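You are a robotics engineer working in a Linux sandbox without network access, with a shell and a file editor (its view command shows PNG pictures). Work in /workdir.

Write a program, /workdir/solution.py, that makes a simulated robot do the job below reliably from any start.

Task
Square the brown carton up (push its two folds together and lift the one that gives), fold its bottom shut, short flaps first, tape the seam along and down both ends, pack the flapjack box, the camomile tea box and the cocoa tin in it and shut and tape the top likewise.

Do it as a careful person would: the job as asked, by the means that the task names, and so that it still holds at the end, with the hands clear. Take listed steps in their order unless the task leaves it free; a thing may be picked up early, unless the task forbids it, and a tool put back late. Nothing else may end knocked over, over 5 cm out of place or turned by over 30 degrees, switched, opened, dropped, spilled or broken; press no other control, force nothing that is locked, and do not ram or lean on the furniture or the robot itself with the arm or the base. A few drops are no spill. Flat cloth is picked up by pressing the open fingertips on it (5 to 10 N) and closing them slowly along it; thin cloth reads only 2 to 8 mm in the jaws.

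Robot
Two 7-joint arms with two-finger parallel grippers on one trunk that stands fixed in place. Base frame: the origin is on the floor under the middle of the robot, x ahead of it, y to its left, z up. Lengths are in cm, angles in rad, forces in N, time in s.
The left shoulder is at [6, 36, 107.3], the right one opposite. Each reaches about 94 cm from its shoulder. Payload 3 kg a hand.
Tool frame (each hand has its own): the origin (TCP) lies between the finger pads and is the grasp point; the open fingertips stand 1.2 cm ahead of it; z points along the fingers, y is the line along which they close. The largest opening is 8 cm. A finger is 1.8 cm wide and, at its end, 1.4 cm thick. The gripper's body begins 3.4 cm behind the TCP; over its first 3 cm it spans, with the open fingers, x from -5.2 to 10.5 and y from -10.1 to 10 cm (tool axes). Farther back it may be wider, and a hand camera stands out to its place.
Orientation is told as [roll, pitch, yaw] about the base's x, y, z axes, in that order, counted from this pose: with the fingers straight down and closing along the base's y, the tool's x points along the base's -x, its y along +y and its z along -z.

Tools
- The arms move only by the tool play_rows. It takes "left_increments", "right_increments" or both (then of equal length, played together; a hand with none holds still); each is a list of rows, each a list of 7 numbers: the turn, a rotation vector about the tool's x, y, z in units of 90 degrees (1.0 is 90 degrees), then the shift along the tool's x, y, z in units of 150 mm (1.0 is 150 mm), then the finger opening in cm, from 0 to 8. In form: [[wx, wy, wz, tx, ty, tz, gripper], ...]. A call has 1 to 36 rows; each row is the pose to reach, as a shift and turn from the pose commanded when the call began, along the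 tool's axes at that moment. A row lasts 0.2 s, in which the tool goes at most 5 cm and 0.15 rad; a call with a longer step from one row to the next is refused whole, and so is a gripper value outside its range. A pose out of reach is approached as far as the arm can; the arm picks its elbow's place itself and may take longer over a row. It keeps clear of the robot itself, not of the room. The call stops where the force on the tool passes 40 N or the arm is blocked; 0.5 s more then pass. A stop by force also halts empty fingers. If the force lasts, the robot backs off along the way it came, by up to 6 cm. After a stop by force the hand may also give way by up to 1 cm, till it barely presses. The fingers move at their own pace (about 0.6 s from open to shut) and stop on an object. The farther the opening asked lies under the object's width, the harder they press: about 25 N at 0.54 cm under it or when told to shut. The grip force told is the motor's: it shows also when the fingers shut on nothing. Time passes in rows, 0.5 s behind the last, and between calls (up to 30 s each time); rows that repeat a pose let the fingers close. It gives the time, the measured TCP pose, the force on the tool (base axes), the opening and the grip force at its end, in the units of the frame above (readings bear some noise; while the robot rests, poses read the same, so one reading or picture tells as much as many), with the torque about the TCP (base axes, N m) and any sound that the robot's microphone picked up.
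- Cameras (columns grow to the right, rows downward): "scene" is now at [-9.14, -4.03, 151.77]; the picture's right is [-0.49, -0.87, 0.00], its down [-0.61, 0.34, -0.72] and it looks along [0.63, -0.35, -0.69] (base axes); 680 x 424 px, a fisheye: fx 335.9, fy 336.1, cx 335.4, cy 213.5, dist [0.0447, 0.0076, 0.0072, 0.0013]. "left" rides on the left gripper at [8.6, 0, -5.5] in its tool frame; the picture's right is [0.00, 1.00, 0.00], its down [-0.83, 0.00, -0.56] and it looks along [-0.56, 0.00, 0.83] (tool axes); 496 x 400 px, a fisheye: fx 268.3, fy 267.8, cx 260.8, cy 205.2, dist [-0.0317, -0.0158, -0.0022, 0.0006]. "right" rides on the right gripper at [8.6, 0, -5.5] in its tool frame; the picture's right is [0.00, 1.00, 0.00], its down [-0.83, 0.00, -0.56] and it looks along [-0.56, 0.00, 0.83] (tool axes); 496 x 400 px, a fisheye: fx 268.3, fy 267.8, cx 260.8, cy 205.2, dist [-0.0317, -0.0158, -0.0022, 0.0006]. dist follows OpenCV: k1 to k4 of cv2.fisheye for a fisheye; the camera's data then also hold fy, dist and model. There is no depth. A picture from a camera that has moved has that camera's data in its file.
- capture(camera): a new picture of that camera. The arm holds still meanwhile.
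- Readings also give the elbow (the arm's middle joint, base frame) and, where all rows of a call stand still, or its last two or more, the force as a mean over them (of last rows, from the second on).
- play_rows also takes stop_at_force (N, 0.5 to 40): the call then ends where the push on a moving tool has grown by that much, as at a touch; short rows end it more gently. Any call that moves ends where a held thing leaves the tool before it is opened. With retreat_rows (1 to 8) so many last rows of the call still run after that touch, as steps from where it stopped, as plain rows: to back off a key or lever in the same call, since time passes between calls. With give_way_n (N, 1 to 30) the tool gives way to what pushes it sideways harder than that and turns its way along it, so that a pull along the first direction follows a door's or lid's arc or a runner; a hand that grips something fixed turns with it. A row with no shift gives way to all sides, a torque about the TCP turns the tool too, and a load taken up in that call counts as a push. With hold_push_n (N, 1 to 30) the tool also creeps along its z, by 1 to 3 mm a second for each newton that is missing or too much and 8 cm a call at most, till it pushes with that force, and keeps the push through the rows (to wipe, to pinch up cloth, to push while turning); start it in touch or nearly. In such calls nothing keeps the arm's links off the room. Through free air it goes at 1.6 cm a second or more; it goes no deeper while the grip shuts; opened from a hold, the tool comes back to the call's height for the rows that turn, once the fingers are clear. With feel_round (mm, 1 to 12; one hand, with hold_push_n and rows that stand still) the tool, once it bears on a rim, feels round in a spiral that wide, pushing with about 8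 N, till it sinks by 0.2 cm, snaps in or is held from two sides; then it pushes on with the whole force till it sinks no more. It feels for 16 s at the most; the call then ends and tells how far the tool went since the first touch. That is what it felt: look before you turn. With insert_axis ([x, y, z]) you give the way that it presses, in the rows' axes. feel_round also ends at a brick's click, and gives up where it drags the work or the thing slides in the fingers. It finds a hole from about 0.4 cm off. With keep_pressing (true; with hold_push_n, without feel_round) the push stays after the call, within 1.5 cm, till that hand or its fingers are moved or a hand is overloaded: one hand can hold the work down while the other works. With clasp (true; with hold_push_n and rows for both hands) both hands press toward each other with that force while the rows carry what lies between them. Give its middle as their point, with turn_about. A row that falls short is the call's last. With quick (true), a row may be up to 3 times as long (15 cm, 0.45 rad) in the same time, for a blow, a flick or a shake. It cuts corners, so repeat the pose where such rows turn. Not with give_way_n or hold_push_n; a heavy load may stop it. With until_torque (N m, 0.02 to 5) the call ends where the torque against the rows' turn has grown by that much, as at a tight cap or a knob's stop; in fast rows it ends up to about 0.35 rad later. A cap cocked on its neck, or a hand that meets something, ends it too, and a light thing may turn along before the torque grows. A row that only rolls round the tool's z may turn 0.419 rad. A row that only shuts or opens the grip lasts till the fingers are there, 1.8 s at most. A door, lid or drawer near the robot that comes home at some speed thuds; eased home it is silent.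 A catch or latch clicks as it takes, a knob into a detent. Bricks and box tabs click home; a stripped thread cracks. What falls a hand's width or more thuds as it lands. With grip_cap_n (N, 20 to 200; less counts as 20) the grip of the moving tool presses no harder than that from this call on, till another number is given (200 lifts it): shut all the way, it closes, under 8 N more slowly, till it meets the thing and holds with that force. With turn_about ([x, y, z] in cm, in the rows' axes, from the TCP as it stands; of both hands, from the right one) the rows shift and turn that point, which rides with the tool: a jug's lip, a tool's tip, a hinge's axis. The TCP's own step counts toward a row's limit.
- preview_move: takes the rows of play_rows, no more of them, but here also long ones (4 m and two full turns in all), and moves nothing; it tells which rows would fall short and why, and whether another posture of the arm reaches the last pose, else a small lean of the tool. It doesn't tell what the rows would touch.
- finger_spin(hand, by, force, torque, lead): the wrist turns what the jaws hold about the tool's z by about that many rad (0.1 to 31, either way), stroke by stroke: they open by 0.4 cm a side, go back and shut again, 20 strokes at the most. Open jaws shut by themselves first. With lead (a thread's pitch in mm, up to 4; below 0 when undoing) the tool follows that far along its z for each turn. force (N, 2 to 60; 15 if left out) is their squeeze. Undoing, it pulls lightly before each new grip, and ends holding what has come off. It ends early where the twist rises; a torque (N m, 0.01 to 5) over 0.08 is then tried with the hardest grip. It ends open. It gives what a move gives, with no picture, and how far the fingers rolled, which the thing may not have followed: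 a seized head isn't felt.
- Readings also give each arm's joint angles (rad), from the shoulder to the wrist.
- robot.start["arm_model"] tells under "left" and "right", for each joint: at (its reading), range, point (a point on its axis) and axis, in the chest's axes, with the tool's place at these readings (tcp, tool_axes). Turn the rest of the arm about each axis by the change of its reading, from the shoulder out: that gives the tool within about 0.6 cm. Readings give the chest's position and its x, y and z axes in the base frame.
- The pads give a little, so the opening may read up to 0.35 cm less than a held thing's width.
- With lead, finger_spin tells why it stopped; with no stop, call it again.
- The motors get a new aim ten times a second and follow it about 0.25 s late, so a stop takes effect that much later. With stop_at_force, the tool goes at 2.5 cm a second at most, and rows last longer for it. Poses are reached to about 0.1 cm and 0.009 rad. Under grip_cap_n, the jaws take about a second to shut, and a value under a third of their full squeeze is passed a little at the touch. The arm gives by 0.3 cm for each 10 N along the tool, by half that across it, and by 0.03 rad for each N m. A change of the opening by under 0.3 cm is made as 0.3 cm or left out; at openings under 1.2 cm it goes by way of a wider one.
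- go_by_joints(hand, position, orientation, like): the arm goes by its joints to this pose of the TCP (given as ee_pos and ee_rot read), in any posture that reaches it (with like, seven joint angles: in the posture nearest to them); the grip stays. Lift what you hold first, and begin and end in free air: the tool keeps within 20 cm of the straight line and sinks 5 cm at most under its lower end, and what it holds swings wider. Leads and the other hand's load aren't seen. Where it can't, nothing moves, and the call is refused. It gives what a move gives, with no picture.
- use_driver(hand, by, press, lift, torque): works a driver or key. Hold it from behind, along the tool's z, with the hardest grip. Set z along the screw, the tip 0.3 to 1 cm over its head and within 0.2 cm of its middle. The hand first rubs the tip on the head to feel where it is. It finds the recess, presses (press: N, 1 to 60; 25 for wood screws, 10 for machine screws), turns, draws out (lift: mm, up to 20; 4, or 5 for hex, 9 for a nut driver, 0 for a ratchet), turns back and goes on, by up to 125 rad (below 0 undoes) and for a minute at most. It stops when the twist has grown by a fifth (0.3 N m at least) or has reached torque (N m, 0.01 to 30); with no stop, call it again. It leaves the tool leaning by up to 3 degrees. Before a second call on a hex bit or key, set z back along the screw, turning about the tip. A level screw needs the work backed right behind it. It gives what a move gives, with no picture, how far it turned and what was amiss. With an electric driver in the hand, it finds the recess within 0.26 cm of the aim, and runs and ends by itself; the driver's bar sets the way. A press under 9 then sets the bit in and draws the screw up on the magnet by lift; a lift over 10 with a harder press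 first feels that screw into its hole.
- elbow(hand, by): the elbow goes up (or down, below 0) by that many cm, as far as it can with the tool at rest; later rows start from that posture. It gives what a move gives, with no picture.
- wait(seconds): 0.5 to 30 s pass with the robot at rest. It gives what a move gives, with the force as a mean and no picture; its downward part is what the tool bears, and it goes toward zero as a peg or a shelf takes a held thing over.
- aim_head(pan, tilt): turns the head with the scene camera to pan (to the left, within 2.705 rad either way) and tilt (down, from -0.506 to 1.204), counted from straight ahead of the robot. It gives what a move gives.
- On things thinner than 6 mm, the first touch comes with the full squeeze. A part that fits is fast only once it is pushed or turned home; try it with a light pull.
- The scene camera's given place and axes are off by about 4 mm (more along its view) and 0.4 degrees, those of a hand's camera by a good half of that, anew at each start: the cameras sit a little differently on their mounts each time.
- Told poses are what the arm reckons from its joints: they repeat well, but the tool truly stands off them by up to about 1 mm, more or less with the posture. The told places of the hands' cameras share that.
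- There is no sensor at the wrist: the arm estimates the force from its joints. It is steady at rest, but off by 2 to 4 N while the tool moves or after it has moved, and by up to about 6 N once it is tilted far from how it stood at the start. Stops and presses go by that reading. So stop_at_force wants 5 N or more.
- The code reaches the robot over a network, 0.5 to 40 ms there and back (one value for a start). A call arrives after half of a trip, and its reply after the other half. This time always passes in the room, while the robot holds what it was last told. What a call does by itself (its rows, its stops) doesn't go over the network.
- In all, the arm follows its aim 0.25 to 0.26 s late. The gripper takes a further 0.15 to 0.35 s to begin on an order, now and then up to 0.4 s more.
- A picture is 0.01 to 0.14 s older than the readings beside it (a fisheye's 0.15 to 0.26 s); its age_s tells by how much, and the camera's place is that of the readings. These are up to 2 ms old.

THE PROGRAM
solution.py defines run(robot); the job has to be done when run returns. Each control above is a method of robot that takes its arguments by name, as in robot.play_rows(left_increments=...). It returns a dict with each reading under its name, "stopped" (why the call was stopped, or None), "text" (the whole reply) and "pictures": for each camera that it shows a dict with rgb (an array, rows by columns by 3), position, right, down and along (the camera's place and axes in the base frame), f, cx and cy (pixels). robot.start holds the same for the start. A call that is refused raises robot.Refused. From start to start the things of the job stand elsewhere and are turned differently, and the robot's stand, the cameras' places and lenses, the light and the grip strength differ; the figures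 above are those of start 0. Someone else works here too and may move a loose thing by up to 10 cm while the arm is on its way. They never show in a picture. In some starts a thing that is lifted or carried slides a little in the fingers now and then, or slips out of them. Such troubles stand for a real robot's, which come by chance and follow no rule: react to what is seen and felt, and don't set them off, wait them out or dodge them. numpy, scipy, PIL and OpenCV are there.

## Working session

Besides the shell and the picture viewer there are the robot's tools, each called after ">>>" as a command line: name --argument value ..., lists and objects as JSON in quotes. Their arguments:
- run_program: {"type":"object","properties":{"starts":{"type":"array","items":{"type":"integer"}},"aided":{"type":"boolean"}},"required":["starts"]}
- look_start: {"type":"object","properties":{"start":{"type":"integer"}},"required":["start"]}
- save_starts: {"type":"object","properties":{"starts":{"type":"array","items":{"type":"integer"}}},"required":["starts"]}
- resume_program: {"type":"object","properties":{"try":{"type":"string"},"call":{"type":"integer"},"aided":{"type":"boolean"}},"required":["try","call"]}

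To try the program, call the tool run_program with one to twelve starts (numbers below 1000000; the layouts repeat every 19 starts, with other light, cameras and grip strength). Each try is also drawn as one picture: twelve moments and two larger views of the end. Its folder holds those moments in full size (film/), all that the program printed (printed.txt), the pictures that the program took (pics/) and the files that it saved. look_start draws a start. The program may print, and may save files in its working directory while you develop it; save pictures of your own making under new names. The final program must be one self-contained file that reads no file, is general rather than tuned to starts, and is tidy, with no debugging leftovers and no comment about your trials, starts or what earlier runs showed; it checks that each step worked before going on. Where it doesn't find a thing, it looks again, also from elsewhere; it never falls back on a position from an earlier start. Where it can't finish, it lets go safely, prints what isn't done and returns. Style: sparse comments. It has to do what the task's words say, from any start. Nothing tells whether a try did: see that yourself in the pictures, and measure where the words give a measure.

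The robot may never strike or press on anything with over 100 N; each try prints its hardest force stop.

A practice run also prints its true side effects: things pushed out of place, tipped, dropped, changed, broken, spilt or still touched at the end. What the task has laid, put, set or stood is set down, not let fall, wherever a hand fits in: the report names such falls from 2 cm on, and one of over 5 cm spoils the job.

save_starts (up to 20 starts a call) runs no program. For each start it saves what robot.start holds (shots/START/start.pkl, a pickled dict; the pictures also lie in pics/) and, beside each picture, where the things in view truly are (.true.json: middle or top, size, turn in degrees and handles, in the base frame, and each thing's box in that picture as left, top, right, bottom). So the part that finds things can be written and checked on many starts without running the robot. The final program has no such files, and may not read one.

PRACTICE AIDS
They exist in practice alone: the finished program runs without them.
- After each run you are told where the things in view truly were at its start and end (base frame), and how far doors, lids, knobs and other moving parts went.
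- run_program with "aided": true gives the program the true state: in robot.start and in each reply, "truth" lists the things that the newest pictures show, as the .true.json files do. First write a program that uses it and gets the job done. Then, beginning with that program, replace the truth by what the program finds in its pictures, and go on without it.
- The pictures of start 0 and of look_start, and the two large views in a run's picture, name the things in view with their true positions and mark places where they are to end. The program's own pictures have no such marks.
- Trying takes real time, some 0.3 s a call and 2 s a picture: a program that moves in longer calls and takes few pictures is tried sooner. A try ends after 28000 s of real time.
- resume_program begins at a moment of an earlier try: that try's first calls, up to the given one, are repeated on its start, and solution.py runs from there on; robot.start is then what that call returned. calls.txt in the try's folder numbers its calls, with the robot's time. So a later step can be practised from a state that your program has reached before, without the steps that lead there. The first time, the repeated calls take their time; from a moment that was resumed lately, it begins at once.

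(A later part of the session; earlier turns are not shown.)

```bash
cd /workdir && wc -l src/*.py && ls runs | tail -20
```

```text
  266 src/a_base.py
  105 src/b_things.py
  396 src/c_see.py
    9 src/c_truth.py
  938 src/d_job.py
   12 src/e_run.py
  163 src/z_dev.py
 1889 total
077_start70
078_start72
079_start72
080_start72
081_start72
082_start72
083_start72
084_start72
085_start53
085_start66
085_start67
085_start68
085_start70
085_start71
085_start73
085_start74
085_start75
085_start76
085_start77
085_start78
```

```bash
cd /workdir && cat src/d_job.py
```

```text
LOOK_SIDE = {'left': 110, 'right': -70}
LOOK_JOINTS = {'left': (0.2, -0.2, 0.1, 2.3, 0.5, 0.8, -1.2), 'right': (-0.1, 0.35, 0.25, 1.6, 0.35, 1.3, -1.9)}
GUN_JOINTS = (-0.25, 0.7, 0, 1.6, 0, 0.9, 0)
REST_JOINTS = (0, 0, 0, 2, 0, 1.1, 0)
EDGE_JOINTS = (0, 0.55, 0.3, 1.6, 0.6, 1.3, -2.1)
FLIP_JOINTS = (-0.45, 0.7, 0.55, 2.35, 2.1, 1.2, -3.1)
SURVEY = {'left': Pose(V(58, 12, 113), down(0), 8.0), 'right': Pose(V(58, -42, 113), down(0), 8.0)}
LOOKOUTS = [('left', SURVEY['left']), ('right', SURVEY['right']),
            ('left', Pose(V(72, 22, 110), down(-80), 8.0)), ('right', Pose(V(72, -24, 110), down(80), 8.0)),
            ('left', Pose(V(56, 36, 110), down(0), 8.0))]
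ASIDE = {'left': Pose(V(56, 26, 106), down(-30), 8.0), 'right': Pose(V(56, -42, 108), down(0), 8.0)}
SEAM_YAW = -28
GUN_READY = Gun(V(66, -44, TABLE), -100)
GUN_HEIGHT, GUN_PITCH, ROLLER = 2.9, 14, V(-18.2, -3.6, 0)
FAR_END = {BOTTOM_UP: ((-5, -70), (-3.5, -74), (-2, -78), (-0.1, -82)),
           UPRIGHT: ((-4.5, -65), (-3.6, -68), (-2.4, -72), (-1, -77), (-0.1, -80))}
# The short wall's angle; the push; the left tool's tilt, height and shift; the right tool's tilt, radius and shift.
SQUARING = V((6, 1.1, 9, 0.38, 0, 15, 15, 0), (13, 1.0, 9, 0.38, 0, 15, 15, 0), (20, 0.9, 9, 0.38, 0, 15, 15, 0),
             (30, 0.7, 15, 0.55, 0, 15, 15, 0), (45, 0.5, 28, 0.95, 0.2, 15, 14.8, 0.2),
             (60, 0.3, 40, 1.3, 0.3, 15, 14.6, 0.3), (75, 0.2, 47, 1.5, 0, 20, 14.4, 0.35),
             (85, 0.1, 56, 2.4, 0, 20, 14.2, 0.35), (92, 0.1, 61, 2.9, -0.3, 20, 14.1, 0.35))
# The hand's pitch, its offset along the thing, and its offset from the seam.
PACKING = {TIN: (22, 0.0, 1.3), TEA: (17, 1.3, 1.3), FLAPJACK: (10, 0.0, 0.0)}
PACKING_DEPTH = 0.3


def hand_points(pose):
    half = pose.gap / 2
    points = [(0.9, half, 1.2), (-0.9, half, 1.2), (0.9, half + 1.4, 1.2), (-0.9, half + 1.4, 1.2),
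              (0, half + 2.6, -2.4), (1.8, 10.1, -3.4), (-1.8, 10.1, -3.4), (1.8, 5, -3.4), (-1.8, 5, -3.4),
              (-5.2, 1.7, -4.2), (10.3, 1.3, -5), (7.7, 1.3, -4.5), (4, 4, -12), (-4, 4, -12)]
    points = np.array(points)
    return pose.p + np.vstack([points, points * V(1, -1, 1)]) @ pose.R.T


def clearance(hand, pose, blocks):
    points, wrist = hand_points(pose), wrist_at(hand, pose)
    gaps = [min(b.distance(points).min(), b.distance(wrist) - 7) for b in blocks]
    return min(gaps + [points[:, 2].min() - TABLE + 0.5])


def can_take(hand, pose):
    middle = MIDDLE_YAW[hand]
    return spare_reach(hand, pose) > 1 and abs(wrap(yaw_of(pose.R), middle) - middle) < 140


def edge_press(angle):
    """How far to press on a flap's edge so that it follows the fingertip."""
    return np.interp(angle, (0, 8, 20, 40, 55, 82), (0.4, 0.5, 0.5, 0.35, 0.25, 0.1))


def gun_pose(roller, across, lean):
    """The hand's pose for a place of the gun's roller; at lean 0 the gun hangs straight down."""
    R = rot(across, -lean) @ frame(across, Z)
    return Pose(roller - R @ ROLLER, R @ rot(Y, GUN_PITCH))


def roller_at(pose):
    return pose.p + pose.R @ rot(Y, -GUN_PITCH) @ ROLLER


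def gun_raised(gun, angle):
    """The hand's pose with the gun's tail raised and its nose still on the table."""
    co, si = cs(angle)
    return Pose(gun.point(0, 0, 19.4 * si + GUN_HEIGHT * co + (0.3 if angle else 0)),
                down(gun.yaw, angle + GUN_PITCH))


class Job:
    def __init__(self, robot):
        self.robot, self.arms, self.eyes = robot, Arms(robot), Eyes()
        self.items, self.inside, self.lookouts = {}, {}, list(LOOKOUTS)
        self.front = self.left_edge = self.carton = self.gun = self.gun_home = self.work = None

    # Looking

    def go(self, high=104, **poses):
        """Rises, goes across and comes down."""
        ways = {}
        for hand, pose in poses.items():
            now = self.arms.aim[hand]
            ways[hand] = [now.at(max(now.p[2], high)), pose.at(max(pose.p[2], high)), pose]
        self.arms.travel(**ways)

    def look_pose(self, hand, around):
        side = toward(LOOK_SIDE[hand])
        return Pose(at_height(around + side * 20, 108.6), leaning(side, 25), 8.0)

    def stand_back(self, hands=HANDS):
        poses = {h: self.look_pose(h, self.work) for h in hands}
        self.go(**poses)
        for h in hands:
            if np.abs(self.arms.joints(h) - LOOK_JOINTS[h]).max() > 0.6:
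                self.arms.repose(h, poses[h], LOOK_JOINTS[h])

    def view(self, camera):
        return View(self.arms.picture(camera), self.arms)

    def search(self, what, recognise, hands=HANDS):
        for hand, pose in self.lookouts:
            if hand in hands:
                self.go(**{hand: pose})
                found = recognise(self.view(hand))
                if found:
                    return found
        raise Trouble(f'the {what} is not to be seen')

    def see_carton(self, *stances, hands=HANDS):
        self.stand_back(hands)
        self.views = [self.view(h) for h in hands]
        self.carton = self.eyes.carton(self.views, self.carton, stances) or self.search(
            'carton', lambda view: self.eyes.carton([*self.views, view], self.carton, stances, 2), hands)
        return self.carton

    def survey(self):
        self.robot.aim_head(pan=-0.15, tilt=0.72)
        self.go(**SURVEY)
        views = [self.view(h) for h in HANDS]
        self.front, self.left_edge = self.eyes.table_edges(views)
        self.work = V(max(self.front + 9.5, 62), -3, TABLE)
        self.carton = self.eyes.flat_carton(views) or self.search('carton', lambda v: self.eyes.flat_carton([v]))
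        self.gun = self.eyes.gun(views[1]) or self.search('tape gun', self.eyes.gun)
        for name in SIZES:
            self.items[name] = self.eyes.item(views[0], name) or self.find_item(name)

    # The things to pack

    def find_item(self, name):
        self.items[name] = self.search(name, lambda view: self.eyes.item(view, name))
        return self.items[name]

    def see_item(self, name):
        self.items[name] = self.eyes.item(self.view('left'), name) or self.find_item(name)
        return self.items[name]

    def obstacles(self, name):
        others = [item for other, item in self.items.items() if other != name]
        return others + (self.carton.blocks() if self.carton.stance != LYING else [])

    def plan_hold(self, item, grips, depth):
        """The best hold on an item among (pitch, offset toward the camera), or None."""
        gap = min(8.0, item.size[1] + 2.6)
        holds = []
        for yaw in range(-180, 180, 30) if item.round else (item.yaw, item.yaw + 180):
            for pitch, offset in grips:
                if abs(offset) > item.size[0] / 2 - 2:
                    continue
                spot = item.place - toward(yaw) * offset + Z * (item.size[2] - depth)
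                pose = Pose(spot, down(yaw, pitch), gap)
                room = clearance('left', pose, self.obstacles(item.name))
                cost = abs(pitch) / 15 + abs(offset) / 2 + abs(wrap(yaw + 70)) / 150 - min(room, 2)
                cost += np.linalg.norm(turn_between(pose.R, self.arms.aim['left'].R)) / 6
                if room > 0.4 and can_take('left', pose):
                    holds.append((-cost, pose))
        return best(holds)[1] if holds else None

    def take(self, name, grips, depth, high):
        """Grips an item after a last look from just above it; gives None if no hold suits."""
        for _ in range(5):
            before = self.items[name]
            plan = self.plan_hold(before, grips, depth)
            if not plan:
                return None
            self.go(high, left=plan + Z * 9)
            item = self.see_item(name)
            plan = self.plan_hold(item, grips, depth)
            if plan and apart(item.place, before.place) < 2.5 and abs(wrap(item.yaw - before.yaw, 0, 180)) < 20:
                now = self.arms.aim['left']
                above = apart(plan.p, now.p) < 5 and np.linalg.norm(turn_between(plan.R, now.R)) < 0.6
                self.go(TABLE if above else high, left=plan + Z * 5)
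                self.arms.approach('left', plan)
                self.arms.grip('left', item.size[1], 0.9, force=20)
                return plan
            self.lookouts.append(self.lookouts.pop(0))
        raise Trouble(f'the {name} does not stay put')

    def rake(self, name, high):
        """Draws an item that no hold reaches toward the arm, with the fingertips on its top."""
        for again in (True, False):
            item = self.items[name]
            way = unit(at_height(SHOULDER['left'] - item.place, 0))
            if self.carton.stance != LYING and apart(item.place, self.carton.place) < 25:
                way = unit(item.place - self.carton.place)
            ends = [item.place + toward(item.yaw) * k * (item.size[0] / 2 - 2.5) for k in (0, 0.5, -0.5, 1, -1)]
            poses = [tip_at(p + Z * item.size[2], leaning(way, 38), 0.9, 1.0) for p in ends]
            pose = next((p for p in poses if spare_reach('left', p) > 0), None)
            pose = pose or max(poses, key=lambda p: spare_reach('left', p))
            if again:
                self.go(high, left=pose + Z * 8 + way * 3)
                self.see_item(name)
        self.go(pose.p[2] + 6, left=pose + Z * 1.2)
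        self.arms.move('left', pose - Z * 0.25, step=0.3)
        self.arms.move('left', pose - Z * 0.25 + way * 9, step=1.2)
        self.items[name] = replace(self.items[name], place=self.items[name].place + way * 8)
        self.arms.travel(left=[pose + way * 9 + Z * 10])
        self.see_item(name)

    def slots(self):
        return [V(max(self.front + 7, 56) + 9.5 * k, min(self.left_edge - 8.5, 33), TABLE) for k in range(3)]

    def park(self, name, high):
        grips = [(pitch, offset) for pitch in (0, -12, -25, 20) for offset in (0, 3, -3)]
        for _ in range(3):
            hold = self.take(name, grips, 1.5, high)
            if hold:
                break
            self.rake(name, high)
        require(hold, f'the {name} is out of reach')
        self.set_aside(name, hold)

    def set_down(self, goal, gap):
        """Lowers what the left hand holds till it rests, and lets go."""
        rests = self.arms.touch('left', goal, 14, 0.3) or self.arms.touch('left', goal - Z * 1.2, 6)
        require(rests, 'nothing bears the load')
        self.arms.release('left', gap)

    def set_aside(self, name, hold):
        item, others = self.items[name], self.obstacles(name)
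        spread = np.linspace(-7, 7, 8)[:, None] * Y
        slot = min(self.slots(), key=lambda s: apart(s, item.place) + 100 * sum(
            b.distance(s + spread).min() < 5 for b in others))
        turn = rot(Z, -90 - yaw_of(hold.R))
        goal = Pose(slot + turn @ (hold.p - item.place) + Z * 0.1, turn @ hold.R)
        route = np.linspace(item.place, slot, 12)
        lift = Z * max([2] + [b.size[2] + 1.5 for b in others if b.distance(route).min() < 8])
        shut = hold.opened(0.0)
        self.arms.play({'left': self.arms.unwound('left', [shut + lift, goal + lift, goal + Z])}, step=3)
        self.set_down(goal, hold.gap)
        self.items[name] = replace(item, place=slot, yaw=90)
        self.arms.travel(left=[goal + Z * 9])

    def clear_table(self):
        """Sets the three things down in a row at the left, out of the carton's way."""
        self.go(right=ASIDE['right'])
        for _ in range(9):
            waiting = [item for item in self.items.values() if min(apart(item.place, s) for s in self.slots()) > 2]
            if not waiting:
                return
            item = min(waiting, key=lambda i: -i.place[1] + 50 * (not self.plan_hold(i, [(0, 0), (-25, 0)], 1.5)))
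            try:
                self.park(item.name, 88)
            except Trouble as trouble:
                self.recover(trouble)
                self.find_item(item.name)
        raise Trouble('the table is not clear')

    # Squaring the carton up

    def see_flat(self):
        middle = self.carton.place + self.carton.along * 7.5
        self.go(90, left=ASIDE['left'], right=Pose(at_height(middle - X * 6, 106), down(0), 8.0))
        self.carton = (self.eyes.flat_carton([self.view('right')]) or
                       self.search('carton', lambda view: self.eyes.flat_carton([view])))
        return self.carton

    def slide_flat(self):
        """Slides the flat carton to where both hands reach its folds."""
        gun_side = max(self.gun.point(7.6, 2.5)[1] + 5.4, self.gun.point(-11)[1], self.gun.point(19)[1])
        goal = Carton(LYING, V(66, np.clip(gun_side + 33, -10, -5), TABLE), -94)

        def pressing(flat, along, height, swing=90, pitch=0):
            return tip_at(flat.place + flat.along * along + Z * height, down(flat.yaw + swing, pitch),
                          0.9 if pitch else 0, 3.0)

        for _ in range(6):
            flat = self.see_flat()
            if apart(flat.place, goal.place) < 2.5 and abs(flat.yaw - goal.yaw) < 3.5:
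                return flat
            reach = next((k for k in (21, 18, 15) if (flat.place + flat.along * k)[0] > self.front + 3), 12)
            spots, end = {'left': (-6, 0.55, -36 - (flat.yaw + goal.yaw) / 2, -18), 'right': (reach, 0.9)}, goal
            if spare_reach('left', pressing(flat, *spots['left'])) < 2:
                middle = flat.place + flat.along * 7.5
                shift = V(min(0, 65 - middle[0]), goal.place[1] - 7.5 - middle[1], 0)
                ends = [replace(flat, place=flat.place + shift + V(-0.3, 1, 0) * k) for k in range(12)]
                end = next((e for e in ends if spare_reach('left', pressing(e, *spots['left'])) > 4), ends[-1])
                spots = {'right': (7.5, 0.9)}
            stages = [replace(flat, place=flat.place + (end.place - flat.place) * k,
                              yaw=flat.yaw + (end.yaw - flat.yaw) * k) for k in np.linspace(0, 1, 9)]
            ways = {h: [pressing(stage, *spot) for stage in stages] for h, spot in spots.items()}
            self.go(90, **{h: w[0] + Z * 1.5 for h, w in ways.items()})
            self.arms.play({h: w[:1] for h, w in ways.items()}, step=0.4)
            self.arms.play(ways, step=1.5, turn=0.06)
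            self.arms.play({h: [w[-1] + Z * 3] for h, w in ways.items()})
            self.carton = end
        raise Trouble('the flat carton does not slide into place')

    def push_folds(self, tube):
        """Pushes the two folds together and follows the one that rises."""
        A, c, a = self.arms, tube.place, tube.along
        left_fold, hinge = c - a * HALF_LENGTH, c + a * HALF_LENGTH + Z * BOARD

        def squeezing(angle, slack=0.0):
            push, tilt, height, shift, right_tilt, radius, right_shift = (
                np.interp(angle, SQUARING[:, 0], column) for column in SQUARING.T[1:])
            co, si = cs(angle)
            return (tip_at(left_fold + a * (push + shift - slack) + Z * height, leaning(-a, tilt, False), 0.9, 4.0),
                    tip_at(hinge + a * (radius * co + right_shift - push + slack) + Z * radius * si,
< truncated lines 298-631 >
...ove('right', *[gun_raised(gun, a) for a in (5, 15, 25, 35, 45, 55)], step=2, turn=0.1)

    def lay_gun_down(self, headroom):
        """Takes the gun away over the carton, so that it stays above the table, and lays it down nose first."""
        A, box = self.arms, self.carton
        s, t, roller = box.along, box.across, roller_at(A.aim['right'])
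        ways = [gun_raised(GUN_READY, a) for a in (55, 45, 35, 25, 15, 5, 0)]
        if (roller - box.place) @ t > -11:
            tail = A.aim['right'].R @ rot(Y, -GUN_PITCH) @ X
            lean = np.clip(np.degrees(np.arctan2(-tail @ s, tail @ Z)), -50, 36)
            clear, high = roller + s * np.clip((roller - box.place) @ s, -2, 2), box.rim + headroom
            A.move('right', gun_pose(clear, t, lean), gun_pose(at_height(clear, high), t, lean / 4),
                   gun_pose(at_height(box.place + s * 4 - t * 15, high), t, 0), step=3)
        A.move('right', ways[0] + Z * 2, ways[0], step=3, turn=0.1)
        A.move('right', *ways[1:], step=2, turn=0.1)
        A.release('right', 6.0)
        self.gun = GUN_READY
        A.travel(right=[ways[-1] + Z * 12])

    def fetch_gun(self, stance):
        """Brings the gun to the far end while the left hand goes on holding the seam."""
        A, hold = self.arms, self.arms.aim['left']
        for _ in range(6):
            box = self.see_carton(stance, hands=['right'])
            require(box.taped or box.flaps['right'] > 62, 'the long flaps are not shut')
            try:
                self.take_gun()
                s, t = box.along, box.across
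                end = at_height(box.place + s * 15, box.rim - 0.8)
                A.move('right', gun_pose(at_height(end - t * 22, TABLE + 9), t, 0), gun_pose(end - t * 13, t, -30),
                       step=3, turn=0.1)
                require(self.eyes.gun_sits_well(self.view('right'), A.measured('right')), 'the tape gun has slid')
                A.move('right', gun_pose(end, t, -30), step=3)
                return box
            except Trouble as trouble:
                self.recover(trouble, ['right'])
                A.move('left', hold)
        raise Trouble('the tape gun cannot be held')

    def run_tape(self, box):
        """Rolls tape up the far end, along the seam and down the near end, and cuts it."""
        A, s, t = self.arms, box.along, box.across
        top = at_height(box.place, box.rim + 0.22)

        def pose(along, height, lean):
            return gun_pose(top + s * along + Z * height, t, lean)

        def roll(*ways, step=0.5, turn=0.06):
            """Gives whether tape was heard to come off the roll."""
            A.move('right', *[pose(*w) for w in ways], step=step, turn=turn)
            lag = roller_at(A.measured('right')) - roller_at(A.aim['right'])
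            require(abs(lag @ s) < 0.9, 'the roller is stuck')
            return A.heard('rip')

        def feel(axis, *way):
            """Finds a face with the roller; the arm's giving under a light press confirms the touch."""
            deepest, gives = pose(*way), 0.0
            require(A.touch('right', deepest, 5, 0.1), 'the roller missed the carton')
            while gives < 0.2:
                require((A.aim['right'].p - deepest.p) @ axis > -0.4, 'the roller missed the carton')
                A.move('right', A.aim['right'] - axis * 0.35)
                gives = (A.measured('right').p - A.aim['right'].p) @ axis
            return (roller_at(A.aim['right']) - top) @ axis + gives - 0.3

        climb = FAR_END[box.stance]
        roll((14, *climb[0]), step=2, turn=0.12)
        A.sync('right')
        wall = feel(s, 10.6, *climb[0])
        require(wall < 13.5, 'the tape gun has slid')
        runs = [roll((wall, height, lean)) for height, lean in climb]
        roll(*[(wall - 0.85 + 0.95 * cs(a)[0], 1.05 * cs(a)[1], lean) for a, lean in ((30, -58), (60, -28), (90, 0))])
        roll((wall - 1.45, 1.5, 2), (wall - 2.2, 2.0, 2))
        level = feel(Z, wall - 2.2, -0.6, 2)
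        runs += [roll((along, level, 2)) for along in (wall - 2.2, 7.5, 3)]
        require(any(runs), 'no tape comes off the gun')

        # The tape holds the flaps now, so the left hand makes way and holds the carton by its edge.
        edges = [tip_at(top + t * 6.3 - s * swing / 10, leaning(toward(box.yaw + 90 + swing), 48), 0.9, 4.0)
                 for swing in (0, 8, 16, 24)]
        edge = next((e for e in edges if spare_reach('left', e) > 5), edges[-1])
        A.move('left', A.aim['left'] + Z * 3, A.aim['left'] + Z * 11 - s * 3 + t * 7, step=1.5)
        with suppress(self.robot.Refused):
            A.repose('left', edge + Z * 10 + t * 3 - s * 3, EDGE_JOINTS)
        A.travel(left=[edge + Z * 5 + t * 3 - s * 3, edge + Z * 0.6])
        A.move('left', edge - Z * 0.95, step=0.3)
        roll((-4, level, 2), step=0.8)
        roll((-10.5, level, 2), step=0.8)
        roll((-12.3, level + 0.15, 2))
        roll((-13.5, level + 0.15, 20), (-13.9, -1.1, 82), step=1, turn=0.12)
        wall = -feel(-s, -10.8, -1.1, 82)
        roll((wall, -1.1, 82), (wall, -4.8, 82))
        for lean in (60, 45, 38, 32, 26):
            if not A.heard('snap'):
                roll((wall, -4.8, lean))
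        roll((wall - 2, -4.8, 36), step=1, turn=0.12)
        A.both([edge + Z * 8 + t * 3 - s * 3], [pose(wall - 2, 3, 10)], step=2)

    def hold_shut(self, box):
        if max(box.long_flaps) < 25 and min(box.flaps['far'], box.flaps['near']) < 47:
            box = self.fold_short_flaps(self.bring_to_place(box))
        if box.flaps['right'] < 25:
            box = self.bring_to_place(box)
        require(apart(box.place, self.work) < 15 and abs(box.yaw - SEAM_YAW) < 30, 'the carton is too far out of place')
        if not box.shut:
            return self.fold_long_flaps(box)
        self.go(box.rim + 13, left=self.seam_hold(box, -4))
        self.press_seam(box)

    def sealed(self, box):
        """Checks the tape, looking more squarely at the ends where in doubt."""
        for hand, swing in (('right', -20), ('left', 160)):
            if box.shut and self.eyes.untaped(self.views, box):
                side = toward(box.yaw + swing)
                self.go(**{hand: within_reach(hand, Pose(at_height(box.place + side * 18, box.rim + 12),
                                                         leaning(side, 0), 8.0))})
                self.views.append(self.view(hand))
        return box.shut and not self.eyes.untaped(self.views, box)

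    def seal(self, stance):
        for _ in range(4):
            if not self.gun:
                self.bring_gun(GUN_READY)
            box = self.see_carton(stance)
            if self.sealed(box):
                return
            self.hold_shut(box)
            self.run_tape(self.fetch_gun(stance))
            self.lay_gun_down(3.5)
        raise Trouble('the tape does not hold')

    # Turning over and packing

    def turn_over(self):
        """Clasps the carton between the hands and rolls it end over end."""
        A, box = self.arms, self.see_carton(*{BOTTOM_UP, self.carton.stance})
        if box.stance == UPRIGHT:
            return

        def clasp(angle, stand_off, lift=0.0):
            co, si = cs(angle)
            share = angle / 180
            t = toward(box.yaw + (SEAM_YAW - box.yaw) * share + 90)
            height = max(11.5 * co, -7.35 * co) + 11.35 * si + lift
            middle = box.place + (self.work - box.place) * share + Z * height
            pivot = leaning(rot(Z, 12 * (1 - share) * (box.yaw < SEAM_YAW - 4)) @ t, 60)
            return (tip_at(middle + t * (7.85 + stand_off), pivot, -0.9),
                    tip_at(middle - t * (7.85 + stand_off), frame(t, -Z) @ rot(Z, angle), gap=8.0))

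        def play(*states, **options):
            pairs = [clasp(*state) for state in states]
            A.both([p[0] for p in pairs], [p[1] for p in pairs], **options)

        left, right = clasp(0, 2.5)
        self.go(right=ASIDE['right'])
        A.repose('right', right - box.across * 10 + Z * 14, FLIP_JOINTS)
        A.travel(left=[left + Z * 12, left], right=[right + Z * 2 - box.across * 2, right], step=3)
        play((0, 0.5), (0, -0.35), step=0.5)
        require(A.force('left') @ box.across > 3 and A.force('right') @ box.across < -3, 'the carton is not clasped')
        self.carton = Carton(UPRIGHT, self.work, SEAM_YAW)
        play(*[(angle, -0.35, 0.8) for angle in range(0, 181, 5)])
        play((180, -0.35), step=0.4)
        play((180, 3), step=1)
        left, right = clasp(180, 6)
        A.travel(left=[left + Z * 22], right=[right + Z * 22 - self.carton.across * 6])
        A.repose('right', self.look_pose('right', self.work), LOOK_JOINTS['right'])

    def spread_flaps(self):
        """Bends the long top flaps out of the way."""
        box = self.see_carton(UPRIGHT)
        if min(box.long_flaps) > -25:
            box = self.bring_to_place(box)
        box = self.bend_out(box, -110)
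        require(max(box.long_flaps) < -40, 'the top flaps are not spread')

    def raise_flaps(self):
        """Pushes the spread flaps nearly upright again, from both sides at once."""
        pushes = dict.fromkeys(HANDS, 8)
        for _ in range(5):
            box = self.see_carton(UPRIGHT)
            if min(box.long_flaps) > -18:
                return

            def pushing(side, angle):
                spot = box.flap_point(side, angle, FLAP) - Z * 1.2 if angle < 0 else box.flap_point(side, angle, 6.3)
                return tip_at(spot, leaning(box.outward(side), max(angle, 0)), -0.9)

            pushes = {h: pushes[h] + 7 * (box.flaps[h] <= -18) for h in HANDS}
            self.go(box.rim + 13, **{h: pushing(h, box.flaps[h]) + box.outward(h) * 2 for h in HANDS})
            strokes = {h: [pushing(h, a) for a in np.linspace(box.flaps[h], pushes[h], 10)] for h in HANDS}
            self.arms.play(strokes, step=0.8)
            self.arms.play({h: [pushing(h, -25) + box.outward(h) * 2] for h in HANDS}, step=1.5)
        raise Trouble('the top flaps do not come up')

    def put_in(self, name):
        A, box = self.arms, self.see_carton(UPRIGHT)
        s, t = box.along, box.across
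        self.go(right=ASIDE['right'])
        pitch, offset, aside = PACKING[name]
        hold = self.take(name, [(pitch, offset)], PACKING_DEPTH, 99)
        if not hold:
            self.park(name, 99)
            hold = self.take(name, [(pitch, offset)], PACKING_DEPTH, 99)
        require(hold, f'the {name} cannot be taken')
        width, height = self.items[name].size[1], self.items[name].size[2] - PACKING_DEPTH
        R, middle = down(box.yaw - 90, pitch), box.place + t * aside
        under = [i.place[2] + i.size[2] for i in self.inside.values() if i.distance(middle) < 2.6]
        goal = Pose(at_height(middle + s * 0.3, max(under + [TABLE + 0.5]) + height), R, 0.0)
        ways = [hold.opened(0.0) + Z * 2, (goal + t * 24).at(90), (goal + t * 20).at(97), goal.at(97)]
        A.play({'left': A.unwound('left', ways)})
        A.sync('left')

        # The hand is nearly as long as the carton, so it has to lean to reach an end.
        def leant(angle, lift=0.0):
            co, si = cs(angle)
            spot = middle - s * 4.3 * (angle / 35) ** 1.5 + Z * (0.9 + height * co + width / 2 * si + lift)
            return Pose(spot, rot(t, angle) @ R)

        if name == TIN or name == TEA and under:
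            A.move('left', goal.at(91), leant(0, 1.5 + 5.6 * bool(under)), step=1.5)
            A.move('left', *[leant(a, 0.8 + (35 - a) / 4 * bool(under)) for a in (12, 24, 35)], leant(35),
                   step=0.6, turn=0.08)
            A.release('left')
            A.move('left', leant(35, 3), leant(18, 3.5), leant(0, 4), step=1, turn=0.1)
        else:
            A.move('left', goal.at(91), goal + Z * 1.5, step=1.5)
            self.set_down(goal, width + 1.2)
        A.move('left', A.aim['left'].at(101), step=2)

    def look_inside(self, name):
        box = self.carton
        self.go(102, left=Pose(at_height(box.place + box.across * 1.3, 102), down(box.yaw - 90, 10), 8.0))
        return self.eyes.packed(self.view('left'), name, box)

    def pack(self):
        for name in PACKING:
            for _ in range(6):
                if name in self.inside:
                    break
                try:
                    self.put_in(name)
                except Trouble as trouble:
                    self.recover(trouble)
                packed = self.look_inside(name)
                if packed:
                    self.inside[name] = packed
                    del self.items[name]
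                else:
                    self.find_item(name)
            require(name in self.inside, f'the {name} is not in the carton')

    def put_gun_back(self):
        self.go(left=ASIDE['left'])
        self.bring_gun(self.gun_home)
        self.go(**ASIDE)

    def recover(self, trouble, hands=HANDS):
        """Puts down what is held, opens the hands and backs them off."""
        print('Trouble:', trouble)
        A = self.arms
        A.sync(*hands)

        def unload():
            if 'right' in hands and A.held['right'] and not self.gun:
                self.lay_gun_down(9)

        def lower():
            for h in hands:
                if A.held[h]:
                    A.touch(h, A.aim[h].at(TABLE + 1.5), 6, 0.3)

        def let_go():
            A.held.update(dict.fromkeys(hands, 0.0))
            A.play({h: [A.aim[h].opened(min(8.0, A.width(h) + 1.5))] for h in hands})

        def back_off():
            A.play({h: [A.aim[h] - A.aim[h].R[:, 2] * 2 + Z * 3] for h in hands if A.aim[h].p[2] < 104}, step=1.5)
            A.play({h: [within_reach(h, A.aim[h].at(max(A.aim[h].p[2], 90)))] for h in hands}, step=2)

        def straighten():
            for h in hands:
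                if A.aim[h].R[2, 2] > -0.6 or A.joints(h)[5] < 0:
                    with suppress(Trouble):
                        A.travel(**{h: [A.aim[h].at(max(A.aim[h].p[2], 106))]})
                    A.repose(h, ASIDE[h].at(110), REST_JOINTS)

        for action in (unload, lower, let_go, back_off, straighten):
            with suppress(Trouble, self.robot.Refused):
                action()

    def attempt(self, step):
        for _ in range(6):
            try:
                step()
                return True
            except Exception as trouble:
                self.recover(trouble)
        return False

    def steps(self):
        return [('look round', self.survey), ('clear the table', self.clear_table),
                ('square the carton up', self.square_up),
                ('shut and tape the bottom', lambda: self.seal(BOTTOM_UP)),
                ('turn the carton over', self.turn_over), ('open its top', self.spread_flaps),
                ('pack the three things', self.pack), ('raise the top flaps', self.raise_flaps),
                ('shut and tape the top', lambda: self.seal(UPRIGHT)),
                ('put the tape gun back', self.put_gun_back)]
```

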